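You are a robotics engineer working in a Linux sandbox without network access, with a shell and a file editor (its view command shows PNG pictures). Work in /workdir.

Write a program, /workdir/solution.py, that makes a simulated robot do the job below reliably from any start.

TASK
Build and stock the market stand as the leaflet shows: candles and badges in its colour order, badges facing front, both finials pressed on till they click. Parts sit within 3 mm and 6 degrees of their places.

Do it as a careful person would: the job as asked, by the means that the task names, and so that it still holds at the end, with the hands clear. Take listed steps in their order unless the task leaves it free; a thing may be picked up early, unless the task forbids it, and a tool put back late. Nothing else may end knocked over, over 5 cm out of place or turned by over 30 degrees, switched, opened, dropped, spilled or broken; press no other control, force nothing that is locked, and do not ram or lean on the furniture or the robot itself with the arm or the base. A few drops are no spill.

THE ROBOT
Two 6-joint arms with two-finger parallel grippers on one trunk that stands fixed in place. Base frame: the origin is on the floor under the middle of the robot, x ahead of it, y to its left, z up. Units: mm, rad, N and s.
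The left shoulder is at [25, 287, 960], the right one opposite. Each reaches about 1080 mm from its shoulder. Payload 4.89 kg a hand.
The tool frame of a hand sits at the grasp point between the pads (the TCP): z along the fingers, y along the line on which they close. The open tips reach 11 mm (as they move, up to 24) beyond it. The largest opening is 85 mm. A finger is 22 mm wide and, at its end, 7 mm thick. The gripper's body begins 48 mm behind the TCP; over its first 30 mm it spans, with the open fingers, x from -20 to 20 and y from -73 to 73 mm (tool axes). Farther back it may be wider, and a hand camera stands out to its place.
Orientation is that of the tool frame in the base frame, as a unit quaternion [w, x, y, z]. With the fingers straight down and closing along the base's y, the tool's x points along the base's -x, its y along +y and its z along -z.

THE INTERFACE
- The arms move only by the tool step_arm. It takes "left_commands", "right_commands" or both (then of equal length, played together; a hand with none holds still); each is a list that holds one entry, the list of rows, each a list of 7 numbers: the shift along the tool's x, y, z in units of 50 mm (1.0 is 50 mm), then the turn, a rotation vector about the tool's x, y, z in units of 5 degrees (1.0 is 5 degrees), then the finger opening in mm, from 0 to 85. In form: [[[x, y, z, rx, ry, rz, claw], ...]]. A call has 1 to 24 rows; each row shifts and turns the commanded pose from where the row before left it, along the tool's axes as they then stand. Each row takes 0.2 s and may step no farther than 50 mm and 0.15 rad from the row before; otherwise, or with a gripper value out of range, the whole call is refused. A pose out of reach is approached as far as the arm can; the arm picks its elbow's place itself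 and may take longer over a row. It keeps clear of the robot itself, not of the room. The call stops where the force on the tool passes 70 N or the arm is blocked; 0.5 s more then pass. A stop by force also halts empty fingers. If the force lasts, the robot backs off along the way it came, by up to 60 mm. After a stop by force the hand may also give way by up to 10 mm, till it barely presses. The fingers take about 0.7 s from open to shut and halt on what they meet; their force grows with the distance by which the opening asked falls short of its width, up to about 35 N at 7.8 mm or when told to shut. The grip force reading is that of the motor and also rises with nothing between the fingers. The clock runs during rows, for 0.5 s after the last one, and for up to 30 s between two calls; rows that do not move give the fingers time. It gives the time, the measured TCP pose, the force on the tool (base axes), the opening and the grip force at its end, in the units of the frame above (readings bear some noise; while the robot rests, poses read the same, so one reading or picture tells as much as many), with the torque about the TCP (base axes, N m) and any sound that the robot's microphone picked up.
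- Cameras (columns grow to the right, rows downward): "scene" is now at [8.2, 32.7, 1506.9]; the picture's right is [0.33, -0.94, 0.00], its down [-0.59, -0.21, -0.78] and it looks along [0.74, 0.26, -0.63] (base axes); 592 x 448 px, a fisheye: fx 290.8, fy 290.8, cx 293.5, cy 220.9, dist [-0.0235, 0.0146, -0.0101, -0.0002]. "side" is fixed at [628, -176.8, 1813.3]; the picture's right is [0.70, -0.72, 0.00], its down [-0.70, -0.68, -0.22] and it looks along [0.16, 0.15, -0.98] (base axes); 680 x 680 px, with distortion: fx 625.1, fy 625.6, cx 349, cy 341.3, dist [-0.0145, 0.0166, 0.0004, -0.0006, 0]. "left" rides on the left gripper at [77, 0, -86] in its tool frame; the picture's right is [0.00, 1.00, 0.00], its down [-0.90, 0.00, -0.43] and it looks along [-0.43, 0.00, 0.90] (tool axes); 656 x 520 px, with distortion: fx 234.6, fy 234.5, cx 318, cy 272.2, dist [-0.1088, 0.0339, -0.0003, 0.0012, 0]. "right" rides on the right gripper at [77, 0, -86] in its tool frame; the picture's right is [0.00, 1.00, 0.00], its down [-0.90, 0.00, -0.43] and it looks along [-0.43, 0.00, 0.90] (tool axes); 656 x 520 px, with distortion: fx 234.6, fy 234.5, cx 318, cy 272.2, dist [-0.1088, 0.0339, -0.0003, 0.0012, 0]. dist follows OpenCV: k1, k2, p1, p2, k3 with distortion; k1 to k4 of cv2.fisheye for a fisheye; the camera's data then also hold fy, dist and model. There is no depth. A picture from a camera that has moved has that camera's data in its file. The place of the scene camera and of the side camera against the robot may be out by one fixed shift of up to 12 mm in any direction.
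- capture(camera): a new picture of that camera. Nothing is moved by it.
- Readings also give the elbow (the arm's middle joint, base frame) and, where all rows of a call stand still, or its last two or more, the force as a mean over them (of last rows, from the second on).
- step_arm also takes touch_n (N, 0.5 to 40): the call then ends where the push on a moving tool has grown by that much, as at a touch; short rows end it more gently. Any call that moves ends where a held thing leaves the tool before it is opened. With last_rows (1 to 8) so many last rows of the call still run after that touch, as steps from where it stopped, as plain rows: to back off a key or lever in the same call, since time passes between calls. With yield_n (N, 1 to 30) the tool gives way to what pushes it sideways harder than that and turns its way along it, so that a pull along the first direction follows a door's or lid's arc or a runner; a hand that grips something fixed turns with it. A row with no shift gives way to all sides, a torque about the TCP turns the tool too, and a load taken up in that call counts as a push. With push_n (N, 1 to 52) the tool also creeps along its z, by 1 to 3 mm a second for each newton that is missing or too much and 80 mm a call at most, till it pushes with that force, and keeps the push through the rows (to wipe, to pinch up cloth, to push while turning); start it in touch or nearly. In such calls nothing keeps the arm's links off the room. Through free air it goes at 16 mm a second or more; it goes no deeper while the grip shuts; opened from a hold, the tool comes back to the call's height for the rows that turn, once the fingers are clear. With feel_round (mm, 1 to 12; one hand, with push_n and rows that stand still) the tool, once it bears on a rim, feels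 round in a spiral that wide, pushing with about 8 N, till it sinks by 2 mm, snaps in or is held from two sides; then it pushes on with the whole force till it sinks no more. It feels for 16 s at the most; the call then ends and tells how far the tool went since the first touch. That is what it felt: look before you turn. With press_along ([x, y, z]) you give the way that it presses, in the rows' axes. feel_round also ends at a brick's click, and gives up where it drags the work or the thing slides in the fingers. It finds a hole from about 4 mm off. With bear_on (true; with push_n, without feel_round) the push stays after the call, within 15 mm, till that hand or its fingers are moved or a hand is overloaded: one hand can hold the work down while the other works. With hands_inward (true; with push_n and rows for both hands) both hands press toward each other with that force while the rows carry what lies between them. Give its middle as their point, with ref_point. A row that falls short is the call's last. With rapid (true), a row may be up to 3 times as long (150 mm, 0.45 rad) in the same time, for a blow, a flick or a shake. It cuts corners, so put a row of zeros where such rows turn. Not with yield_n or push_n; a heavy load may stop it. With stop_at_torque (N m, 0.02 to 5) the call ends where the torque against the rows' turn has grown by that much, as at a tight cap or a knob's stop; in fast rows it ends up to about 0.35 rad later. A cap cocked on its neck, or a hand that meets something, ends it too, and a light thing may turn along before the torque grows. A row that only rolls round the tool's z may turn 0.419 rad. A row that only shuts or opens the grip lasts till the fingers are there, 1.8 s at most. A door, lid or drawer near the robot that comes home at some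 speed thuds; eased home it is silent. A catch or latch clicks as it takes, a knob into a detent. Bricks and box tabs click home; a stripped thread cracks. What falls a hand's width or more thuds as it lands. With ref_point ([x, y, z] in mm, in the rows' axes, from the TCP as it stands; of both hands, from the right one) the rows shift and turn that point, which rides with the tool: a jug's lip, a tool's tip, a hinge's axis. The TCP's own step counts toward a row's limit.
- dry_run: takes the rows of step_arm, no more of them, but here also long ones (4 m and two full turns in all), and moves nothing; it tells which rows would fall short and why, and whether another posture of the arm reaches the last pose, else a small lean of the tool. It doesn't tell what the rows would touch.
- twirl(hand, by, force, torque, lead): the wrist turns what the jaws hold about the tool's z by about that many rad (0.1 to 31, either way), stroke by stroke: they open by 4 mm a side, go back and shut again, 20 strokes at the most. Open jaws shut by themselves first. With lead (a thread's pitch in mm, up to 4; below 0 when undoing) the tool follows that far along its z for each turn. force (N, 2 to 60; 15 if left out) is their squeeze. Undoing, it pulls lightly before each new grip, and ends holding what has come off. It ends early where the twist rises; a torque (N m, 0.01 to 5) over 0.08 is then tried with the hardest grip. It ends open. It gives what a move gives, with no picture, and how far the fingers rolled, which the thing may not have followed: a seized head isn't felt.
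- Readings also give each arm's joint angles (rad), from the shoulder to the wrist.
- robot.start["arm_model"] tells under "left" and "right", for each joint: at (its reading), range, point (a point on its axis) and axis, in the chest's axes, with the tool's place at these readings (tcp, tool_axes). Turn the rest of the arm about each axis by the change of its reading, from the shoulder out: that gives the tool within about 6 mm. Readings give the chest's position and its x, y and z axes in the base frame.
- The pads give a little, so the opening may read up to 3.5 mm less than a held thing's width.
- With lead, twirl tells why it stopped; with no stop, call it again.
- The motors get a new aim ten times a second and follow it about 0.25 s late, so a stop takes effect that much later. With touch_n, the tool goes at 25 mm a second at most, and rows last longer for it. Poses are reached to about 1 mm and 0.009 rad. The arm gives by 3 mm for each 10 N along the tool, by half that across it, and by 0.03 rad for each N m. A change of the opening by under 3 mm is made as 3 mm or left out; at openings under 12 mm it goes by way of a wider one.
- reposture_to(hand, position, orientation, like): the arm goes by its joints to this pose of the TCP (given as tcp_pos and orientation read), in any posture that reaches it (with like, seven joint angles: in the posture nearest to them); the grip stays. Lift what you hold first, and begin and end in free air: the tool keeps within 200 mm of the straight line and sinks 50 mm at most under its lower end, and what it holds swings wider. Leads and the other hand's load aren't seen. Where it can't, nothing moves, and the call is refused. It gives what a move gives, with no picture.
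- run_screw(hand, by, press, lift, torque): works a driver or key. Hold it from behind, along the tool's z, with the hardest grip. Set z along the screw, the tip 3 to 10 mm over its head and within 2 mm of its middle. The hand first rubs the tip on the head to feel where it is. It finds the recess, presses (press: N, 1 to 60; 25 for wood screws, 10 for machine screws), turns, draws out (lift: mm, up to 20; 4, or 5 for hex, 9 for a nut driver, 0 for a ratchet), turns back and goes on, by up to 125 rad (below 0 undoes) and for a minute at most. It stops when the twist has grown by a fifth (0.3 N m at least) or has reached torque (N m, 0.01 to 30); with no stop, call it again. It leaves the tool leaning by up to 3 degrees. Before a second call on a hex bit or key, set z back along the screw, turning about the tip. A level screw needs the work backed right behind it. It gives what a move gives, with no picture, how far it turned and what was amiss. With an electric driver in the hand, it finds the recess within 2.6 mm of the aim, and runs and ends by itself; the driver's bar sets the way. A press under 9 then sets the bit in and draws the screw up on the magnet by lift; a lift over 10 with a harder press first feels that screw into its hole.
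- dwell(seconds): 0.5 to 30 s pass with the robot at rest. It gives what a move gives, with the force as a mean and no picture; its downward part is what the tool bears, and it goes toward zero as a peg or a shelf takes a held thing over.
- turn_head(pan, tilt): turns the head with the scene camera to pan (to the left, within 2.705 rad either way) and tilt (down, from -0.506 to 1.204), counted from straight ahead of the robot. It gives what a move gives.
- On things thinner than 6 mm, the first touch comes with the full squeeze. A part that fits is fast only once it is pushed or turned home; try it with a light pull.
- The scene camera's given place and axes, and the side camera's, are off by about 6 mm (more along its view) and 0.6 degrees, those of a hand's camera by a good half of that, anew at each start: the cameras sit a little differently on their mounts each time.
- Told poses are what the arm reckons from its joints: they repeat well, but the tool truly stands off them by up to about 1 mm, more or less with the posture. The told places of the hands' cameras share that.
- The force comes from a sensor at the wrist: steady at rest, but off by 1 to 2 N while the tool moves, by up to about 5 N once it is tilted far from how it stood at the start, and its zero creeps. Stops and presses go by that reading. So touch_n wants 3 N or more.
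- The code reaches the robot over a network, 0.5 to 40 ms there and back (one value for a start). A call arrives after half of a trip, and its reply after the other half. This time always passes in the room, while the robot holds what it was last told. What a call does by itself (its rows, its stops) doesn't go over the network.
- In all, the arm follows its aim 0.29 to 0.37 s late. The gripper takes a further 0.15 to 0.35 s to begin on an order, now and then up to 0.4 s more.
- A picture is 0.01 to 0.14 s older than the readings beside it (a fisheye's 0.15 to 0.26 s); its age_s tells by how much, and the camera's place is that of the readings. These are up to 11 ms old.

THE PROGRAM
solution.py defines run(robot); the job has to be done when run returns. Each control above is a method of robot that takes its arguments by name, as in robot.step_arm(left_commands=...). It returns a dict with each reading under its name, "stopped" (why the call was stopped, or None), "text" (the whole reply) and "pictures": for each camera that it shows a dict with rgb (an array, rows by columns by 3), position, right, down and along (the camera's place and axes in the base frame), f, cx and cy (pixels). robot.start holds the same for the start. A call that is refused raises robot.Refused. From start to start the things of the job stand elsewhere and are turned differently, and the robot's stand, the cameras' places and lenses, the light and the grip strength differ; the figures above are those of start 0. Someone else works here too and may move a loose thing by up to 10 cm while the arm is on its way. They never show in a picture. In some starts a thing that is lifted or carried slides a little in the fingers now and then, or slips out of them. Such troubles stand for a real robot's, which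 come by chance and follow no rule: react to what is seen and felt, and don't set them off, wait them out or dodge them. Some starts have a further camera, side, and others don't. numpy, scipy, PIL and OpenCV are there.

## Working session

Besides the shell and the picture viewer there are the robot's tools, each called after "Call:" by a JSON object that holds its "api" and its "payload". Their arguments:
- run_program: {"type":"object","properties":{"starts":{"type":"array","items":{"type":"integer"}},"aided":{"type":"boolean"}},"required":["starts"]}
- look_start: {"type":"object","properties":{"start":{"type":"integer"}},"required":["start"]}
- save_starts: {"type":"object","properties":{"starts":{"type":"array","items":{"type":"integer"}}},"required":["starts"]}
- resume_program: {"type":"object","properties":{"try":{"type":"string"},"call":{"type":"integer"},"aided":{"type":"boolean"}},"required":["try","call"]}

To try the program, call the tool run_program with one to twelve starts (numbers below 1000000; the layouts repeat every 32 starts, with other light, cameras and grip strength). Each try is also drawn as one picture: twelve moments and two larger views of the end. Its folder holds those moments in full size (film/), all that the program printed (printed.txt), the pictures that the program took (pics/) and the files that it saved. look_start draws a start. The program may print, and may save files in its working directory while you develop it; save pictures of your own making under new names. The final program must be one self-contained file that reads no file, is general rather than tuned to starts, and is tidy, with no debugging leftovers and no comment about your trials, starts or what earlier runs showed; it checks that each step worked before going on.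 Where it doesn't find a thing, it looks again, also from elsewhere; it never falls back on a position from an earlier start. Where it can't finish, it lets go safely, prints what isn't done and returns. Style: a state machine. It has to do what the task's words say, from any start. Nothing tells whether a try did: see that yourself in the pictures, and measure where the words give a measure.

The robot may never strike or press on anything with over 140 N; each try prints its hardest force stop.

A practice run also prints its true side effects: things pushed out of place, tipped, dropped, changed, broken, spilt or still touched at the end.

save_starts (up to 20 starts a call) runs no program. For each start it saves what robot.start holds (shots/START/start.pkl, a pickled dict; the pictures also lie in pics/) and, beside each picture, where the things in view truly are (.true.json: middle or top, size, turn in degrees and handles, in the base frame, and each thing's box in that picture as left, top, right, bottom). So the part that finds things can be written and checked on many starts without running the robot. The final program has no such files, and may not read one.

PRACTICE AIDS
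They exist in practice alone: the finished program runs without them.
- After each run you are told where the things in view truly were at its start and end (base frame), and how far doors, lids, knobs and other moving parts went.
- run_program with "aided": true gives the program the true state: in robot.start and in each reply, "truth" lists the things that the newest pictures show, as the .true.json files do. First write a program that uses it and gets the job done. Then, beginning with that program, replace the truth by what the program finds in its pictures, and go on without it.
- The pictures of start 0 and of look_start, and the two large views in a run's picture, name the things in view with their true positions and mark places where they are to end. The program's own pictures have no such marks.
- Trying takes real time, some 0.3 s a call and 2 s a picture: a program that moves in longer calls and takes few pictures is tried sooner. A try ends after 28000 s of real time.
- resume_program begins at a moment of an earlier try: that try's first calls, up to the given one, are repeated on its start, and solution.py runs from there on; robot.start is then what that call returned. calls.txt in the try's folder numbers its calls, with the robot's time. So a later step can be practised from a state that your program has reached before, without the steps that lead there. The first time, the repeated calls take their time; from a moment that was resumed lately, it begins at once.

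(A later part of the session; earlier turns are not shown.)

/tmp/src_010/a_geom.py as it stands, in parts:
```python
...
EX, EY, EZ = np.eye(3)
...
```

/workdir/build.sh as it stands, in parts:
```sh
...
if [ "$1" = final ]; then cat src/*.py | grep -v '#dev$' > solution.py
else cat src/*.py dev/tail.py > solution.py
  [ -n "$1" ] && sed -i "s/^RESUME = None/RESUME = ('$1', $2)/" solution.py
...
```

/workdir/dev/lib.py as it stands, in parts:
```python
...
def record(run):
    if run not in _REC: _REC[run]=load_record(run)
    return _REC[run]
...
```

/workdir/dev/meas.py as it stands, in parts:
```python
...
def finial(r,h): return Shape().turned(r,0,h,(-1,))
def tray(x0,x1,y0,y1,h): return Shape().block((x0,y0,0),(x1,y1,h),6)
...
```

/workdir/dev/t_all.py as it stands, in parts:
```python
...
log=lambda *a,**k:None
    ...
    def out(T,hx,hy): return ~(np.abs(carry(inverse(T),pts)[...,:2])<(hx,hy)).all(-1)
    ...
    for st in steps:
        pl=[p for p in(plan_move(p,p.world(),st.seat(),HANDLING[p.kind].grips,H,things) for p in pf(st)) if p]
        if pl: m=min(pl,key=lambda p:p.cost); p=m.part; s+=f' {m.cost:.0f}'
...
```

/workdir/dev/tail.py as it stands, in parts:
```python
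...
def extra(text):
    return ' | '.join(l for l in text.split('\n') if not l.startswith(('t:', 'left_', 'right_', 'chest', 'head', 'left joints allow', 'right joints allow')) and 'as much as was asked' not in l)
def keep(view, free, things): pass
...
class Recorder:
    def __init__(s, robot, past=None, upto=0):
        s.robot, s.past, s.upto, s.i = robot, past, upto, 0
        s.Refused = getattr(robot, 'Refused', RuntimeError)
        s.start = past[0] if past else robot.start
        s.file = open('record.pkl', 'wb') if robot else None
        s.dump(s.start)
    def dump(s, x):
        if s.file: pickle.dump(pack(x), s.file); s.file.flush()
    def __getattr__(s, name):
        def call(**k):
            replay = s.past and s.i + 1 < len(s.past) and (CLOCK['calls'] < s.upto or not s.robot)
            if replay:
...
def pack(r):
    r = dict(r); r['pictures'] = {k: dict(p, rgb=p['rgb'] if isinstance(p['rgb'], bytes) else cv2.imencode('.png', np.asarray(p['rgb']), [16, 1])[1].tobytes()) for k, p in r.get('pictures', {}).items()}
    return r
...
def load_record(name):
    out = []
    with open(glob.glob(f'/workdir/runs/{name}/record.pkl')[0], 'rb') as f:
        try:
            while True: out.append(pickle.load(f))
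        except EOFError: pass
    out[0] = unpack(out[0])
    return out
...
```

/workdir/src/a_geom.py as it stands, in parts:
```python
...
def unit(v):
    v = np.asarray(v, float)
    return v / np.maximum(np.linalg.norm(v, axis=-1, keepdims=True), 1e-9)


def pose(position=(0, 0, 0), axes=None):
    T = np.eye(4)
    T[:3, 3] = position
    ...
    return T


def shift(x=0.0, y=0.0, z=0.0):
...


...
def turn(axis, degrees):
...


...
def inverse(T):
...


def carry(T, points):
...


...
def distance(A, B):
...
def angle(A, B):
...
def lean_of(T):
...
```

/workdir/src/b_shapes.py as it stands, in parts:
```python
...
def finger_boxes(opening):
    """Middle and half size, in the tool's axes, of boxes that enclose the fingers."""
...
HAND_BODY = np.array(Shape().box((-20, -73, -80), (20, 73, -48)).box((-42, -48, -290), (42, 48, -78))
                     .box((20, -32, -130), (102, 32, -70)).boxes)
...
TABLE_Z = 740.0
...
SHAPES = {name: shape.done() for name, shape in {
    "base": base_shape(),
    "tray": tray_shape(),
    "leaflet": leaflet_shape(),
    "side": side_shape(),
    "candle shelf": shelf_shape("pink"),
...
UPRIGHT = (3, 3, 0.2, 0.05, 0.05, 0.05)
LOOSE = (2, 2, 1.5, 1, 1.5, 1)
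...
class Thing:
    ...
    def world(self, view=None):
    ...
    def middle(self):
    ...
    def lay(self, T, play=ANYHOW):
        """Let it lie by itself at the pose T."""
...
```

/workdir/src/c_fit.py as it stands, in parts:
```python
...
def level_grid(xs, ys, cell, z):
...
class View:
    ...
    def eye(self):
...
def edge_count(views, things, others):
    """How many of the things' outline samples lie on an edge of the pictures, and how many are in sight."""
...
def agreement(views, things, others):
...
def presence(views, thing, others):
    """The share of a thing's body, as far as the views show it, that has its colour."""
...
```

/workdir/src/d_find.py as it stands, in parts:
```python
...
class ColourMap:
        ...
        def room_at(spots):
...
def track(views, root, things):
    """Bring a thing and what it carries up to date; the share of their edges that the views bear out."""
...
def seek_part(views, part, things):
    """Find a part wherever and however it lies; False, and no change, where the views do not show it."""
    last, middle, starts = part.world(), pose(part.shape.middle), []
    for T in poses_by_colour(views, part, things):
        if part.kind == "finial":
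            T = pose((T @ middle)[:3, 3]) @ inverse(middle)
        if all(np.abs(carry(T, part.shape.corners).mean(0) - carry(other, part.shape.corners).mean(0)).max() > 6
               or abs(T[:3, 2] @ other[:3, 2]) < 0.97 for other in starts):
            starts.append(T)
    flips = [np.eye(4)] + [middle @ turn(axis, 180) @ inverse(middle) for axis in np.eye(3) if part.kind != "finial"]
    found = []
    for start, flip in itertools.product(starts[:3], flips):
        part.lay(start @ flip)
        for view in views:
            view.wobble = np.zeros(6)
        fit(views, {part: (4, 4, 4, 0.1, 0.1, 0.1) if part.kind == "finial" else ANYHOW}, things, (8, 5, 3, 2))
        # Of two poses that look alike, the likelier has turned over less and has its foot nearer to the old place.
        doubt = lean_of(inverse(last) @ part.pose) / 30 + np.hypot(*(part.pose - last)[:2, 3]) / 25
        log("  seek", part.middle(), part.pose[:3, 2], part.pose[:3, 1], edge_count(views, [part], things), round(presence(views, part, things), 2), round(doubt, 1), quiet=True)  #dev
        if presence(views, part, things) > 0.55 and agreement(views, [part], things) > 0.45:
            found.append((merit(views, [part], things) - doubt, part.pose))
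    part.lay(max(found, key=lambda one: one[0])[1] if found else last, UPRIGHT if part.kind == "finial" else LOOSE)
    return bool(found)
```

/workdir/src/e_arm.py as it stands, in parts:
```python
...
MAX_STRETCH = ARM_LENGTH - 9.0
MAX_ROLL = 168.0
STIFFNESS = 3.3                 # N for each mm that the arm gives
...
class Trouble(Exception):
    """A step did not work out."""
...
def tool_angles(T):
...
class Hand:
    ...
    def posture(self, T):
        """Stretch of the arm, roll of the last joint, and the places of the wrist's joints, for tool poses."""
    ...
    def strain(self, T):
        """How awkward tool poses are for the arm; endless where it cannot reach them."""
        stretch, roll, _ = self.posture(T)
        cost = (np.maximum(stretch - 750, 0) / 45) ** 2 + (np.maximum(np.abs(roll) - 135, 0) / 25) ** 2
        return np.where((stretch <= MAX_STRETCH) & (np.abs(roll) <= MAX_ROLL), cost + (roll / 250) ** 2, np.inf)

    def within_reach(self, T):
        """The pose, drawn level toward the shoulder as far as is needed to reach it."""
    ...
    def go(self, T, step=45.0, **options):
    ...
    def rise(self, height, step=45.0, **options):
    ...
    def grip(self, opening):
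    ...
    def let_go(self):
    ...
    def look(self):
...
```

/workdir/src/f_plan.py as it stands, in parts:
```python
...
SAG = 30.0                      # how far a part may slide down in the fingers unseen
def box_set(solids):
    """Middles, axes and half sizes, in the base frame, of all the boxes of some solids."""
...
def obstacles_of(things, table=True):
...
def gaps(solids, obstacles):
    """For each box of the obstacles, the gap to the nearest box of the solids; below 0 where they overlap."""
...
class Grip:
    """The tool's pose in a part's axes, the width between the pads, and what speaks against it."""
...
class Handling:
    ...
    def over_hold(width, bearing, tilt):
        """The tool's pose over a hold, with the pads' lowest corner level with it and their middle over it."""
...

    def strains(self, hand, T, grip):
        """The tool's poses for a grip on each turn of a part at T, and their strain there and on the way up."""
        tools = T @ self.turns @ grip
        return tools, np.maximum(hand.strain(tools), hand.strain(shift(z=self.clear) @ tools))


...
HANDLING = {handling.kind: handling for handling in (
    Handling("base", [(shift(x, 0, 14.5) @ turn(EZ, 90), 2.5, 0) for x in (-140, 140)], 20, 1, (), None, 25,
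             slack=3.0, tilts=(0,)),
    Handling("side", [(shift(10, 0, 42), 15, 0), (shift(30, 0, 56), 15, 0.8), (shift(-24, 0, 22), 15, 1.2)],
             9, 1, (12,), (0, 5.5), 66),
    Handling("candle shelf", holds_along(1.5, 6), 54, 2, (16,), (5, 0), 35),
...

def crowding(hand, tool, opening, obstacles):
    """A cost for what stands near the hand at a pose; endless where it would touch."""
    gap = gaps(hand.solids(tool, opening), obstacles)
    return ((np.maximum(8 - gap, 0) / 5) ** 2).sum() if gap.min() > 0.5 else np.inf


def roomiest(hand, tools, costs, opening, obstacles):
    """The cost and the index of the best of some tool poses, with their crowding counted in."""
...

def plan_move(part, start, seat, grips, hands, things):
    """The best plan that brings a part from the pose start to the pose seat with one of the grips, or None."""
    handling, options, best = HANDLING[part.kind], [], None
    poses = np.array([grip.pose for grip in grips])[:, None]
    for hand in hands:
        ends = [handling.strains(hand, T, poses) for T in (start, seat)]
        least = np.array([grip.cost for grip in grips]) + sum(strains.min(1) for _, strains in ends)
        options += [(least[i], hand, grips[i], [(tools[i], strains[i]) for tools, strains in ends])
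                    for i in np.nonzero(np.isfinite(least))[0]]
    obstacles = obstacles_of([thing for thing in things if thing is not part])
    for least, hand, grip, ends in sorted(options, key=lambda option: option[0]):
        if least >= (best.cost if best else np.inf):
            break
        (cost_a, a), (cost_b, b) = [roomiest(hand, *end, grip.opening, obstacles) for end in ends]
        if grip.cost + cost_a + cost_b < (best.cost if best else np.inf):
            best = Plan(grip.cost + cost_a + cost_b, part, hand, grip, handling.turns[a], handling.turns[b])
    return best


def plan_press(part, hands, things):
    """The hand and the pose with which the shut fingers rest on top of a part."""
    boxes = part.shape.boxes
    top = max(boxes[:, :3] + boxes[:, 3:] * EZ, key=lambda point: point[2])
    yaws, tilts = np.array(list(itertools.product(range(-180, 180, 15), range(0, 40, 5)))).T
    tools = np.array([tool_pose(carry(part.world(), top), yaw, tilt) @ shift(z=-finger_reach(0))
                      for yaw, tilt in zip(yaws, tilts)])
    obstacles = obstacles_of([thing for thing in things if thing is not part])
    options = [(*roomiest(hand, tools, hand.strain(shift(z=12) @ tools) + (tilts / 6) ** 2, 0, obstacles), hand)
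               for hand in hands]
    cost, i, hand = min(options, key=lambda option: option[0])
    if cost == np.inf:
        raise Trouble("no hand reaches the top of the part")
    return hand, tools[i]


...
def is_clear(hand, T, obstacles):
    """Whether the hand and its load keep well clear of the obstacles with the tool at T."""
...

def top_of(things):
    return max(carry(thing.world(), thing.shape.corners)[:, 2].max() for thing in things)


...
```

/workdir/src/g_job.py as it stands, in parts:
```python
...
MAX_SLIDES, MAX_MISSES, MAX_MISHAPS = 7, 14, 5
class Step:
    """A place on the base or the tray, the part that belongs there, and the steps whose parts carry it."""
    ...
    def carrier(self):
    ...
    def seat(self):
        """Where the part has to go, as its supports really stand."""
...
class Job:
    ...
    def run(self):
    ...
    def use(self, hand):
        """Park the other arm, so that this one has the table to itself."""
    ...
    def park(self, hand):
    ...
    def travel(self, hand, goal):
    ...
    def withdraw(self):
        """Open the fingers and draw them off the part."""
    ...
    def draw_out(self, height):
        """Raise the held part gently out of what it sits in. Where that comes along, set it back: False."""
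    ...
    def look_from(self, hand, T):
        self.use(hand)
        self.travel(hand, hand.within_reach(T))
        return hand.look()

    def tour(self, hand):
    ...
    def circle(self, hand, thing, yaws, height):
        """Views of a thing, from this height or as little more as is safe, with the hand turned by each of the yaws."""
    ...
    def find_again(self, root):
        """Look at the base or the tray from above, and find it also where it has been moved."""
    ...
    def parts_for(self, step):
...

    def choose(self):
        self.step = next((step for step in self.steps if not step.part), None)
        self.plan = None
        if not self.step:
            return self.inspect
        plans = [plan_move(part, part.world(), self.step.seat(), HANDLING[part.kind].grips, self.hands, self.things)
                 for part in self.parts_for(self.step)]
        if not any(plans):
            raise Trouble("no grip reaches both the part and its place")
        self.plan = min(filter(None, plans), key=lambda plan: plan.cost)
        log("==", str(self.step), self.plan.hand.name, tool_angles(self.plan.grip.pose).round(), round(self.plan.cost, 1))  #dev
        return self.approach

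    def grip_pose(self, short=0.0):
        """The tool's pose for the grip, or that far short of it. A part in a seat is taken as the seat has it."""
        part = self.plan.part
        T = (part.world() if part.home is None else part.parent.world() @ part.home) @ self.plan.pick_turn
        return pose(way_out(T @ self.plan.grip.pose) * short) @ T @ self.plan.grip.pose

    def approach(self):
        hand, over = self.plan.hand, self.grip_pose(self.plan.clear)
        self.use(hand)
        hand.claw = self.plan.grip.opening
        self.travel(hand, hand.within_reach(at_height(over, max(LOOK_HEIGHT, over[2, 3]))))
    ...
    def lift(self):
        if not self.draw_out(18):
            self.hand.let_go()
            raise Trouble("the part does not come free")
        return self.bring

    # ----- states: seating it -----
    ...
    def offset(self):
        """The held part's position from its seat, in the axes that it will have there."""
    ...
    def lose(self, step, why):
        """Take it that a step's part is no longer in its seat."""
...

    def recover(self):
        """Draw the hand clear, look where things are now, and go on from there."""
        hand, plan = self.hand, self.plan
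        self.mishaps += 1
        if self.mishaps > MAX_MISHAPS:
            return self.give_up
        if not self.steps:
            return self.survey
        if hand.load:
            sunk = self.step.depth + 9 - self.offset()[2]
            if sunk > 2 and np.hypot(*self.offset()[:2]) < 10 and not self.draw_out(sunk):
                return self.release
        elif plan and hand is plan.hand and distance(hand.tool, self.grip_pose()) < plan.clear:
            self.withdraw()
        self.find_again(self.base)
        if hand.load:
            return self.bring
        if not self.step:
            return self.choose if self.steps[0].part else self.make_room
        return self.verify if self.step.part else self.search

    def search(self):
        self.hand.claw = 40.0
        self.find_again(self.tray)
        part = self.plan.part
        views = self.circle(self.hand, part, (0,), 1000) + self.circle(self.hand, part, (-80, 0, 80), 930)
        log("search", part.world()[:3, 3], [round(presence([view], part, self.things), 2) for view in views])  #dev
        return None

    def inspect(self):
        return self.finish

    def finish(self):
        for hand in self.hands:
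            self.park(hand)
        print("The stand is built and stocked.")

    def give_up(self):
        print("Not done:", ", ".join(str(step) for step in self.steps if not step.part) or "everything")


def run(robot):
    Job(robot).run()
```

```bash
cd /workdir; python - <<'E'
def sub(f,a,b,n=1):
    s=open(f).read(); assert s.count(a)>=1,(f,a); open(f,'w').write(s.replace(a,b,n))
def between(f,a,b,new):
    s=open(f).read(); i=s.index(a); j=s.index(b,i); open(f,'w').write(s[:i]+new+s[j:])
F='src/e_arm.py'
sub(F,'''        stretch, roll, _ = self.posture(T)
        cost = (np.maximum(stretch - 750, 0) / 45) ** 2 + (np.maximum(np.abs(roll) - 135, 0) / 25) ** 2
        return np.where((stretch <= MAX_STRETCH) & (np.abs(roll) <= MAX_ROLL), cost + (roll / 250) ** 2, np.inf)
''','''        stretch, roll, (knuckle, forearm_end) = self.posture(T)
        lean = np.degrees(np.arccos(np.clip(-T[..., 2, 2], -1, 1)))
        sideways = np.abs((unit(knuckle - forearm_end) * T[..., :3, 2]).sum(-1))
        cost = (np.maximum(stretch - 750, 0) / 45) ** 2 + (np.maximum(np.abs(roll) - 135, 0) / 25) ** 2
        cost = cost + (roll / 250) ** 2 + (np.maximum(lean - 48, 0) / 12) ** 2
        fits = (stretch <= MAX_STRETCH) & (np.abs(roll) <= MAX_ROLL) & (lean <= MAX_LEAN) & (sideways < 0.88)
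        return np.where(fits, cost, np.inf)
''')
sub(F,"MAX_ROLL = 168.0","MAX_ROLL, MAX_LEAN = 168.0, 95.0")
F='src/f_plan.py'
sub(F,'''    def strains(self, hand, T, grip):''','''    def grips_at(self, T):
        """The grips on a part at the pose T: the usual ones where it stands upright, else pinches from above."""
        if lean_of(T) < 6:
            return self.grips
        grips, up, body = [], T[2, :3], box_set([(np.eye(4), SHAPES[self.kind].boxes)])
        for point, axis, width, bearings, cost in PINCHES[self.kind]:
            over = unit(up - (up @ axis) * axis)
            hold = pose(point, np.c_[np.cross(axis, over), axis, over])
            for bearing, tilt, flip in itertools.product(bearings, range(-72, 49, 8), (0, 180) * (abs(up @ axis) < 0.7)):
                tool = hold @ shift(z=-bearing) @ turn(EZ, flip) @ self.over_hold(width, bearing, tilt)
                if gaps([(tool, np.vstack([finger_boxes(width + 2), HAND_BODY]))], body).min() > 0.3:
                    grips.append(Grip(tool, width, cost + 4 / bearing + (tilt / 60) ** 2, 12.0))
        return grips

    def strains(self, hand, T, grip):''')
sub(F,"(0, 180) * (abs(up @ axis) < 0.7)","(0, 180) if abs(up @ axis) < 0.7 else ()")
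sub(F,'''def crowding(''','''# Where a fallen part can be pinched: point, closing line, width, heights of the point over the finger tips, cost.
PINCHES = {
    "side": [((10, 0, 57), EY, 9, (15,), 0), ((30, 0, 71), EY, 9, (15, 8), 0), ((-30, 0, 42), EY, 9, (15,), 0.5),
             ((30, 0, 70), EX, 60, (3, 8), 0), ((30, 0, 93), EX, 26, (3, 6), 1), ((-30, 0, 57), EX, 26, (3, 6), 2)],
    "candle shelf": [((x, 0, 6), EY, 54, (4.5, 2.5), abs(x) / 45) for x in (0, -40, 40)],
    "badge shelf": [((x, 0, 6), EY, 54, (4.5, 2.5), abs(x) / 45) for x in (0, -40, 40)],
    "badge": [((0, -2, 30), EY, 6, (8,), 0), ((0, -3, 28.5), EX, 26, (1.5,), 0), ((0, 0, 40), EX, 36, (1, 3), 4)],
    "candle": [((0, 0, z), EY, 22, (9, 5), 0) for z in (68, 62)],
    "post": [((0, 0, z), EY, 14, (5.5, 3.5), 0) for z in (72, 55)],
    "sign": [((x, 0, 22), EY, 16, (10, 5), abs(x) / 45) for x in (0, -40, 40)]
            + [((x, 0, 18), EZ, 36, (6.5,), abs(x) / 45) for x in (0, -40, 40)],
    "finial": [],
}


def crowding(''')
sub(F,'''def plan_move(part, start, seat, grips, hands, things):
    """The best plan that brings a part from the pose start to the pose seat with one of the grips, or None."""
    handling, options, best = HANDLING[part.kind], [], None
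    poses = np.array([grip.pose for grip in grips])[:, None]
''','''def plan_move(part, start, seat, hands, things):
    """The best plan that brings a part from the pose start to the pose seat, or None."""
    handling, options, best = HANDLING[part.kind], [], None
    grips = handling.grips_at(start)
    poses = np.array([grip.pose for grip in grips]).reshape(-1, 1, 4, 4)
''')
sub(F,'''        (cost_a, a), (cost_b, b) = [roomiest(hand, *end, grip.opening, obstacles) for end in ends]
''','''        cost_a, a = roomiest(hand, *ends[0], grip.opening, obstacles)
        cost_b, b = roomiest(hand, *ends[1], grip.opening, obstacles) if cost_a < np.inf else (np.inf, 0)
''')
sub(F,'''def plan_press(''','''def resting_poses(part, stances, near, things, room_at):
    """Poses for laying a part on the free table in one of the stances, the nearest places first."""
    spots = level_grid((660, 900), (-500, 501), 40.0, TABLE_Z).reshape(-1, 3)
    obstacles, taken = obstacles_of([thing for thing in things if thing is not part], table=False), []
    for spot in spots[np.argsort(np.linalg.norm(spots - near, axis=1))]:
        if room_at(spot) < 40 or any(np.linalg.norm(spot - other) < 100 for other in taken):
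            continue
        for stance in stances:
            corners = carry(stance, part.shape.corners)
            T = pose(spot - (*carry(stance, part.shape.middle)[:2], corners[:, 2].min())) @ stance
            if room_at(carry(T, part.shape.corners)).min() > 15 and gaps([(T, part.shape.boxes)], obstacles).min() > 25:
                taken.append(spot)
                yield T


def plan_turn_over(part, seat, hands, things, room_at):
    """A plan and a goal for laying a fallen part down afresh, so that it can be taken to its seat; or None."""
    lying = {"side": (turn(EX, 90), turn(EX, -90)), "badge": (turn(EX, -90),), "candle": (turn(EY, 90),),
             "post": (turn(EY, 90),)}.get(part.kind, (np.eye(4),))
    stances = [turn(EZ, yaw) @ stance for yaw in range(0, 360, 30) for stance in lying]
    for goal in itertools.islice(resting_poses(part, stances, (720, 0, TABLE_Z), things, room_at), 90):
        plan = plan_move(part, part.world(), goal, hands, things)
        if plan and plan_move(part, goal, seat, hands, things):
            return plan, goal
    return None


def plan_press(''')
sub('src/d_find.py','''    part.lay(max(found, key=lambda one: one[0])[1] if found else last, UPRIGHT if part.kind == "finial" else LOOSE)
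''','''    T = max(found, key=lambda one: one[0])[1] if found else last
    if part.shape.rounds and lean_of(T) > 3:
        T = T @ turn(EZ, np.degrees(np.arctan2(T[2, 1], T[2, 0])))      # a round part gets a level y
    part.lay(T, UPRIGHT if part.kind == "finial" else LOOSE)
''')
F='src/g_job.py'
sub(F,'''        self.use(hand)
        self.travel(hand, hand.within_reach(T))
        return hand.look()
''','''        """A view from the pose T, or from as little over it as is safe."""
        self.use(hand)
        obstacles = obstacles_of([thing for thing in self.things if thing is not hand.load])
        tools = [hand.within_reach(shift(z=z) @ T) for z in range(0, 200, 15)]
        self.travel(hand, next((T for T in tools if is_clear(hand, T, obstacles)), tools[-1]))
        return hand.look()
''')
between(F,"    def choose(self):","    def grip_pose(",'''    def choose(self):
        """Plan the next step. A fallen part may have to go by way of the tray, or be laid down afresh."""
        self.step = step = next((step for step in self.steps if not step.part), None)
        self.plan = self.goal = None
        if not step:
            return self.inspect
        parts = self.parts_for(step)
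        plans = [plan_move(part, part.world(), step.seat(), self.hands, self.things) for part in parts]
        self.plan = min(filter(None, plans), key=lambda plan: plan.cost, default=None)
        for part in parts:
            if not self.plan and not part.parent and part in self.tray_places:
                self.step = Step(part.kind, part.colour, self.tray, self.tray_places[part])
                self.plan = plan_move(part, part.world(), self.step.seat(), self.hands, self.things)
            if not self.plan and not part.parent:
                self.step = step
                found = plan_turn_over(part, step.seat(), self.hands, self.things, self.room_at)
                self.plan, self.goal = found or (None, None)
        if not self.plan:
            raise Trouble("no grip reaches both the part and its place")
        log("==", str(self.step), self.plan.hand.name, tool_angles(self.plan.grip.pose).round(), round(self.plan.cost, 1), self.step.root.kind if self.goal is None else self.goal[:3, 3])  #dev
        return self.approach

''')
sub(F,'''            raise Trouble("the part does not come free")
        return self.bring
''','''            raise Trouble("the part does not come free")
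        return self.bring if self.goal is None else self.set_down
''')
s=open(F).read(); i=s.index("    def recover(self):"); j=s.index("def run(robot):")
open(F,'w').write(s[:i]+'''    def recover(self):
        """Draw the hand clear, look where things are now, and go on from there."""
        hand, plan, step = self.hand, self.plan, self.step
        self.mishaps += 1
        if self.mishaps > MAX_MISHAPS:
            return self.give_up
        if not self.steps:
            return self.survey
        if hand.load and self.goal is not None:
            return self.set_down
        if hand.load:
            sunk = step.depth + 9 - self.offset()[2]
            if sunk > 2 and np.hypot(*self.offset()[:2]) < 10 and not self.draw_out(sunk):
                return self.release
            self.find_again(step.root)
            return self.replan
        if plan and hand is plan.hand and distance(hand.tool, self.grip_pose()) < plan.clear:
            self.withdraw()
        if plan and plan.part is not self.base and not step.part:
            self.lost = plan.part
        self.find_again(self.base)
        if self.lost:
            return self.search
        if step and step.part:
            return self.verify
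        return self.choose if self.steps[0].part else self.make_room

    def replan(self):
        """Go on with the held part, or put it back into the tray if its seat has got out of reach."""
        hand, part = self.hand, self.plan.part
        handling, obstacles = HANDLING[part.kind], obstacles_of([thing for thing in self.things if thing is not part])
        tools, strains = handling.strains(hand, self.step.seat(), inverse(part.pose))
        cost, i = roomiest(hand, tools, strains, self.plan.grip.width + 4, obstacles)
        if cost < np.inf:
            self.plan.seat_turn = handling.turns[i]
            return self.bring
        if self.step.root is self.base and part in self.tray_places:
            self.step = Step(part.kind, part.colour, self.tray, self.tray_places[part])
            return self.replan
        raise Trouble("the seat is out of reach")

    def set_down(self):
        """Lay the held part on the table at the goal."""
        hand = self.hand
        T = self.goal @ self.plan.seat_turn @ inverse(hand.load.pose)
        self.travel(hand, hand.within_reach(shift(z=SAG) @ T))
        if hand.go(shift(z=4) @ T, 3.5, touch_n=5):
            hand.rise(-8, 1.5, touch_n=5)
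        self.lost = hand.load
        hand.let_go()
        self.withdraw()
        return self.search

    def views_round(self, part, height):
        hand = self.left if part.middle()[1] > 60 else self.right
        hand.claw = 20.0
        return self.circle(hand, part, (0, -65, 65), height)

    def search(self):
        """Look for a part that is not where it was taken to be: round its old place, then all over the table."""
        part, step, self.plan, self.goal = self.lost, self.step, None, None
        if distance(part.world(), self.tray.pose) < 260:
            self.use(self.right)
            self.find_again(self.tray)
        views = self.views_round(part, 960)
        track(views, part, self.things)
        log("search", part.middle(), round(presence(views, part, self.things), 2), edge_count(views, [part], self.things))  #dev
        if presence(views, part, self.things) < 0.7 or agreement(views, [part], self.things) < 0.7:
            if not seek_part(views, part, self.things):
                views = self.tour(self.left) + self.tour(self.right)
                if not seek_part(views, part, self.things):
                    raise Trouble("the part is not to be seen")
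            seek_part(views + self.views_round(part, 880), part, self.things)
            log("found", part.middle(), part.world()[:3, 2], part.world()[:3, 1])  #dev
        self.lost = None
        if part in self.tray_places and is_at(part, self.tray.pose @ self.tray_places[part]):
            part.seat(self.tray.pose @ self.tray_places[part], self.tray)
        elif is_at(part, step.seat()):
            part.seat(step.seat(), step.carrier())
            step.part, step.proud, step.presses = part, True, 0
            return self.verify
        return self.choose if self.steps[0].part or not part.parent else self.make_room

    def inspect(self):
        """Look the finished stand over; a part that is no longer in its place is fetched again."""
        views = self.circle(self.hand, self.base, (0, -60, 60), 1000)
        if track(views, self.base, self.things) < 0.5:
            raise Trouble("the stand is not where it was")
        log("inspect", [(round(float(presence(views, s.part, self.things)), 1), round(agreement(views, [s.part], self.things), 1)) for s in self.steps])  #dev
        for self.step in self.steps:
            if presence(views, self.step.part, self.things) < 0.25:
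                self.lose(self.step, "the part is no longer in its seat")
        self.step = None
        return self.finish

    def finish(self):
        for hand in self.hands:
            self.park(hand)
        loose = [str(step) for step in self.steps if step.kind == "finial" and not step.clicked]
        print(f"Not done: no click was heard from {len(loose)} finial(s)." if loose else "The stand is built and stocked.")

    def give_up(self):
        """Say what is left, lay down what is held, and draw the arms back."""
        print("Not done:", ", ".join(str(step) for step in self.steps if not step.part) or "the last check")
        part = self.hand and self.hand.load
        if part:
            stance, self.plan.seat_turn = pose(axes=part.world()[:3, :3]), np.eye(4)
            rests = resting_poses(part, [stance], part.middle(), self.things, self.room_at)
            self.goal = next((T for T in rests if self.hand.strain(T @ inverse(part.pose)) < np.inf), None)
            if self.goal is not None:
                self.set_down()
        for hand in self.hands:
            self.park(hand)


'''+s[j:])
sub('src/f_plan.py','''def top_of(''','''def is_at(part, T):
    return distance(T, part.world()) < 3 and min(angle(T @ other, part.world()) for other in HANDLING[part.kind].turns) < 9


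def top_of(''')
sub('dev/t_all.py',"st.seat(),HANDLING[p.kind].grips,H","st.seat(),H")
F='dev/tail.py'
sub(F,"and 'as much as was asked' not in l","and 'as much as was asked' not in l and 'stops so far' not in l")
sub(F,'''        s.file = open('record.pkl', 'wb') if robot else None
''','''        s.file, s.part = open('record.pkl', 'wb') if robot else None, 0
''')
sub(F,'''        if s.file: pickle.dump(pack(x), s.file); s.file.flush()
''','''        if s.file:
            if s.file.tell() > 35e6: s.part += 1; s.file = open(f'record{s.part}.pkl', 'wb')
            pickle.dump(pack(x), s.file); s.file.flush()
''')
sub(F,'''    with open(glob.glob(f'/workdir/runs/{name}/record.pkl')[0], 'rb') as f:
        try:
            while True: out.append(pickle.load(f))
        except EOFError: pass
''','''    for path in sorted(glob.glob(f'/workdir/runs/{name}/record*.pkl')):
      with open(path, 'rb') as f:
        try:
            while True: out.append(pickle.load(f))
        except EOFError: pass
''')
E
./build.sh; cat /tmp/fake.py
```

```text
# dry check with survey pictures: nearest recorded picture per capture
exec(open('/workdir/dev/lib.py').read()); exec(open('/workdir/dev/tail.py').read()); OFFLINE=1
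st,sh=pickle.load(open('/workdir/runs/007_start5/shots.pkl','rb'))
class Fake:
    start=st; Refused=KeyError
    def __init__(s):
        s.r=dict(st); s.T={}
        for n in('left','right'): s.T[n]=Hand(s,n).tool
    def step_arm(s,**k):
        for n in s.T:
            if n+'_commands' in k:
                rows=k[n+'_commands'][0]; assert len(rows)<=24
                for r in rows:
                    assert np.linalg.norm(r[:3])<=1 and np.linalg.norm(r[3:6])*np.radians(5)<=.15
                    s.T[n]=s.T[n]@pose(np.array(r[:3])*50,spin(np.radians(np.array(r[3:6])*5)))
                x,y,z,w=Rotation.from_matrix(s.T[n][:3,:3]).as_quat(); s.r[n+'_tcp_pos']=s.T[n][:3,3]; s.r[n+'_orientation']=[w,x,y,z]; s.r[n+'_opening']=r[6] or J.plan.grip.width
        return s.r
    def capture(s,camera):
        p=min([x for x in sh if x['cam']==camera],key=lambda x:distance(x['tool'],s.T[camera])+3*angle(x['tool'],s.T[camera]))
        return {'pictures':{camera:p}}
Hand.trust=lambda s,v:None
_t=track
track=lambda *a:(_t(*a) and 0) or 1
presence_=presence
J=Job(Fake())
rl=J.read_leaflet
def rl2():
    global presence,track,track_load,refit,fit
    presence=lambda *a:1; track=lambda *a:1; track_load=refit=fit=lambda *a:None
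    return rl()
J.read_leaflet=rl2; J.run()
```

```bash
cd /workdir && ls && wc -l src/*.py && cat /tmp/fake.py && cat build.sh
```

```text
__pycache__
build.sh
dev
pics
runs
sheet.py
shots
solution.py
src
start0
tab.py
v
    84 src/a_geom.py
   275 src/b_shapes.py
   328 src/c_fit.py
   200 src/d_find.py
   171 src/e_arm.py
   317 src/f_plan.py
   655 src/g_job.py
  2030 total
# dry check with survey pictures: nearest recorded picture per capture
exec(open('/workdir/dev/lib.py').read()); exec(open('/workdir/dev/tail.py').read()); OFFLINE=1
st,sh=pickle.load(open('/workdir/runs/007_start5/shots.pkl','rb'))
class Fake:
    start=st; Refused=KeyError
    def __init__(s):
        s.r=dict(st); s.T={}
        for n in('left','right'): s.T[n]=Hand(s,n).tool
    def step_arm(s,**k):
        for n in s.T:
            if n+'_commands' in k:
                rows=k[n+'_commands'][0]; assert len(rows)<=24
                for r in rows:
                    assert np.linalg.norm(r[:3])<=1 and np.linalg.norm(r[3:6])*np.radians(5)<=.15
                    s.T[n]=s.T[n]@pose(np.array(r[:3])*50,spin(np.radians(np.array(r[3:6])*5)))
                x,y,z,w=Rotation.from_matrix(s.T[n][:3,:3]).as_quat(); s.r[n+'_tcp_pos']=s.T[n][:3,3]; s.r[n+'_orientation']=[w,x,y,z]; s.r[n+'_opening']=r[6] or J.plan.grip.width
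        return s.r
    def capture(s,camera):
        p=min([x for x in sh if x['cam']==camera],key=lambda x:distance(x['tool'],s.T[camera])+3*angle(x['tool'],s.T[camera]))
        return {'pictures':{camera:p}}
Hand.trust=lambda s,v:None
_t=track
track=lambda *a:(_t(*a) and 0) or 1
presence_=presence
J=Job(Fake())
rl=J.read_leaflet
def rl2():
    global presence,track,track_load,refit,fit
    presence=lambda *a:1; track=lambda *a:1; track_load=refit=fit=lambda *a:None
    return rl()
J.read_leaflet=rl2; J.run()
#!/bin/bash
# build.sh [final | RUN CALL]
cd /workdir
if [ "$1" = final ]; then cat src/*.py | grep -v '#dev$' > solution.py
else cat src/*.py dev/tail.py > solution.py
  [ -n "$1" ] && sed -i "s/^RESUME = None/RESUME = ('$1', $2)/" solution.py
fi
python -m py_compile solution.py
```

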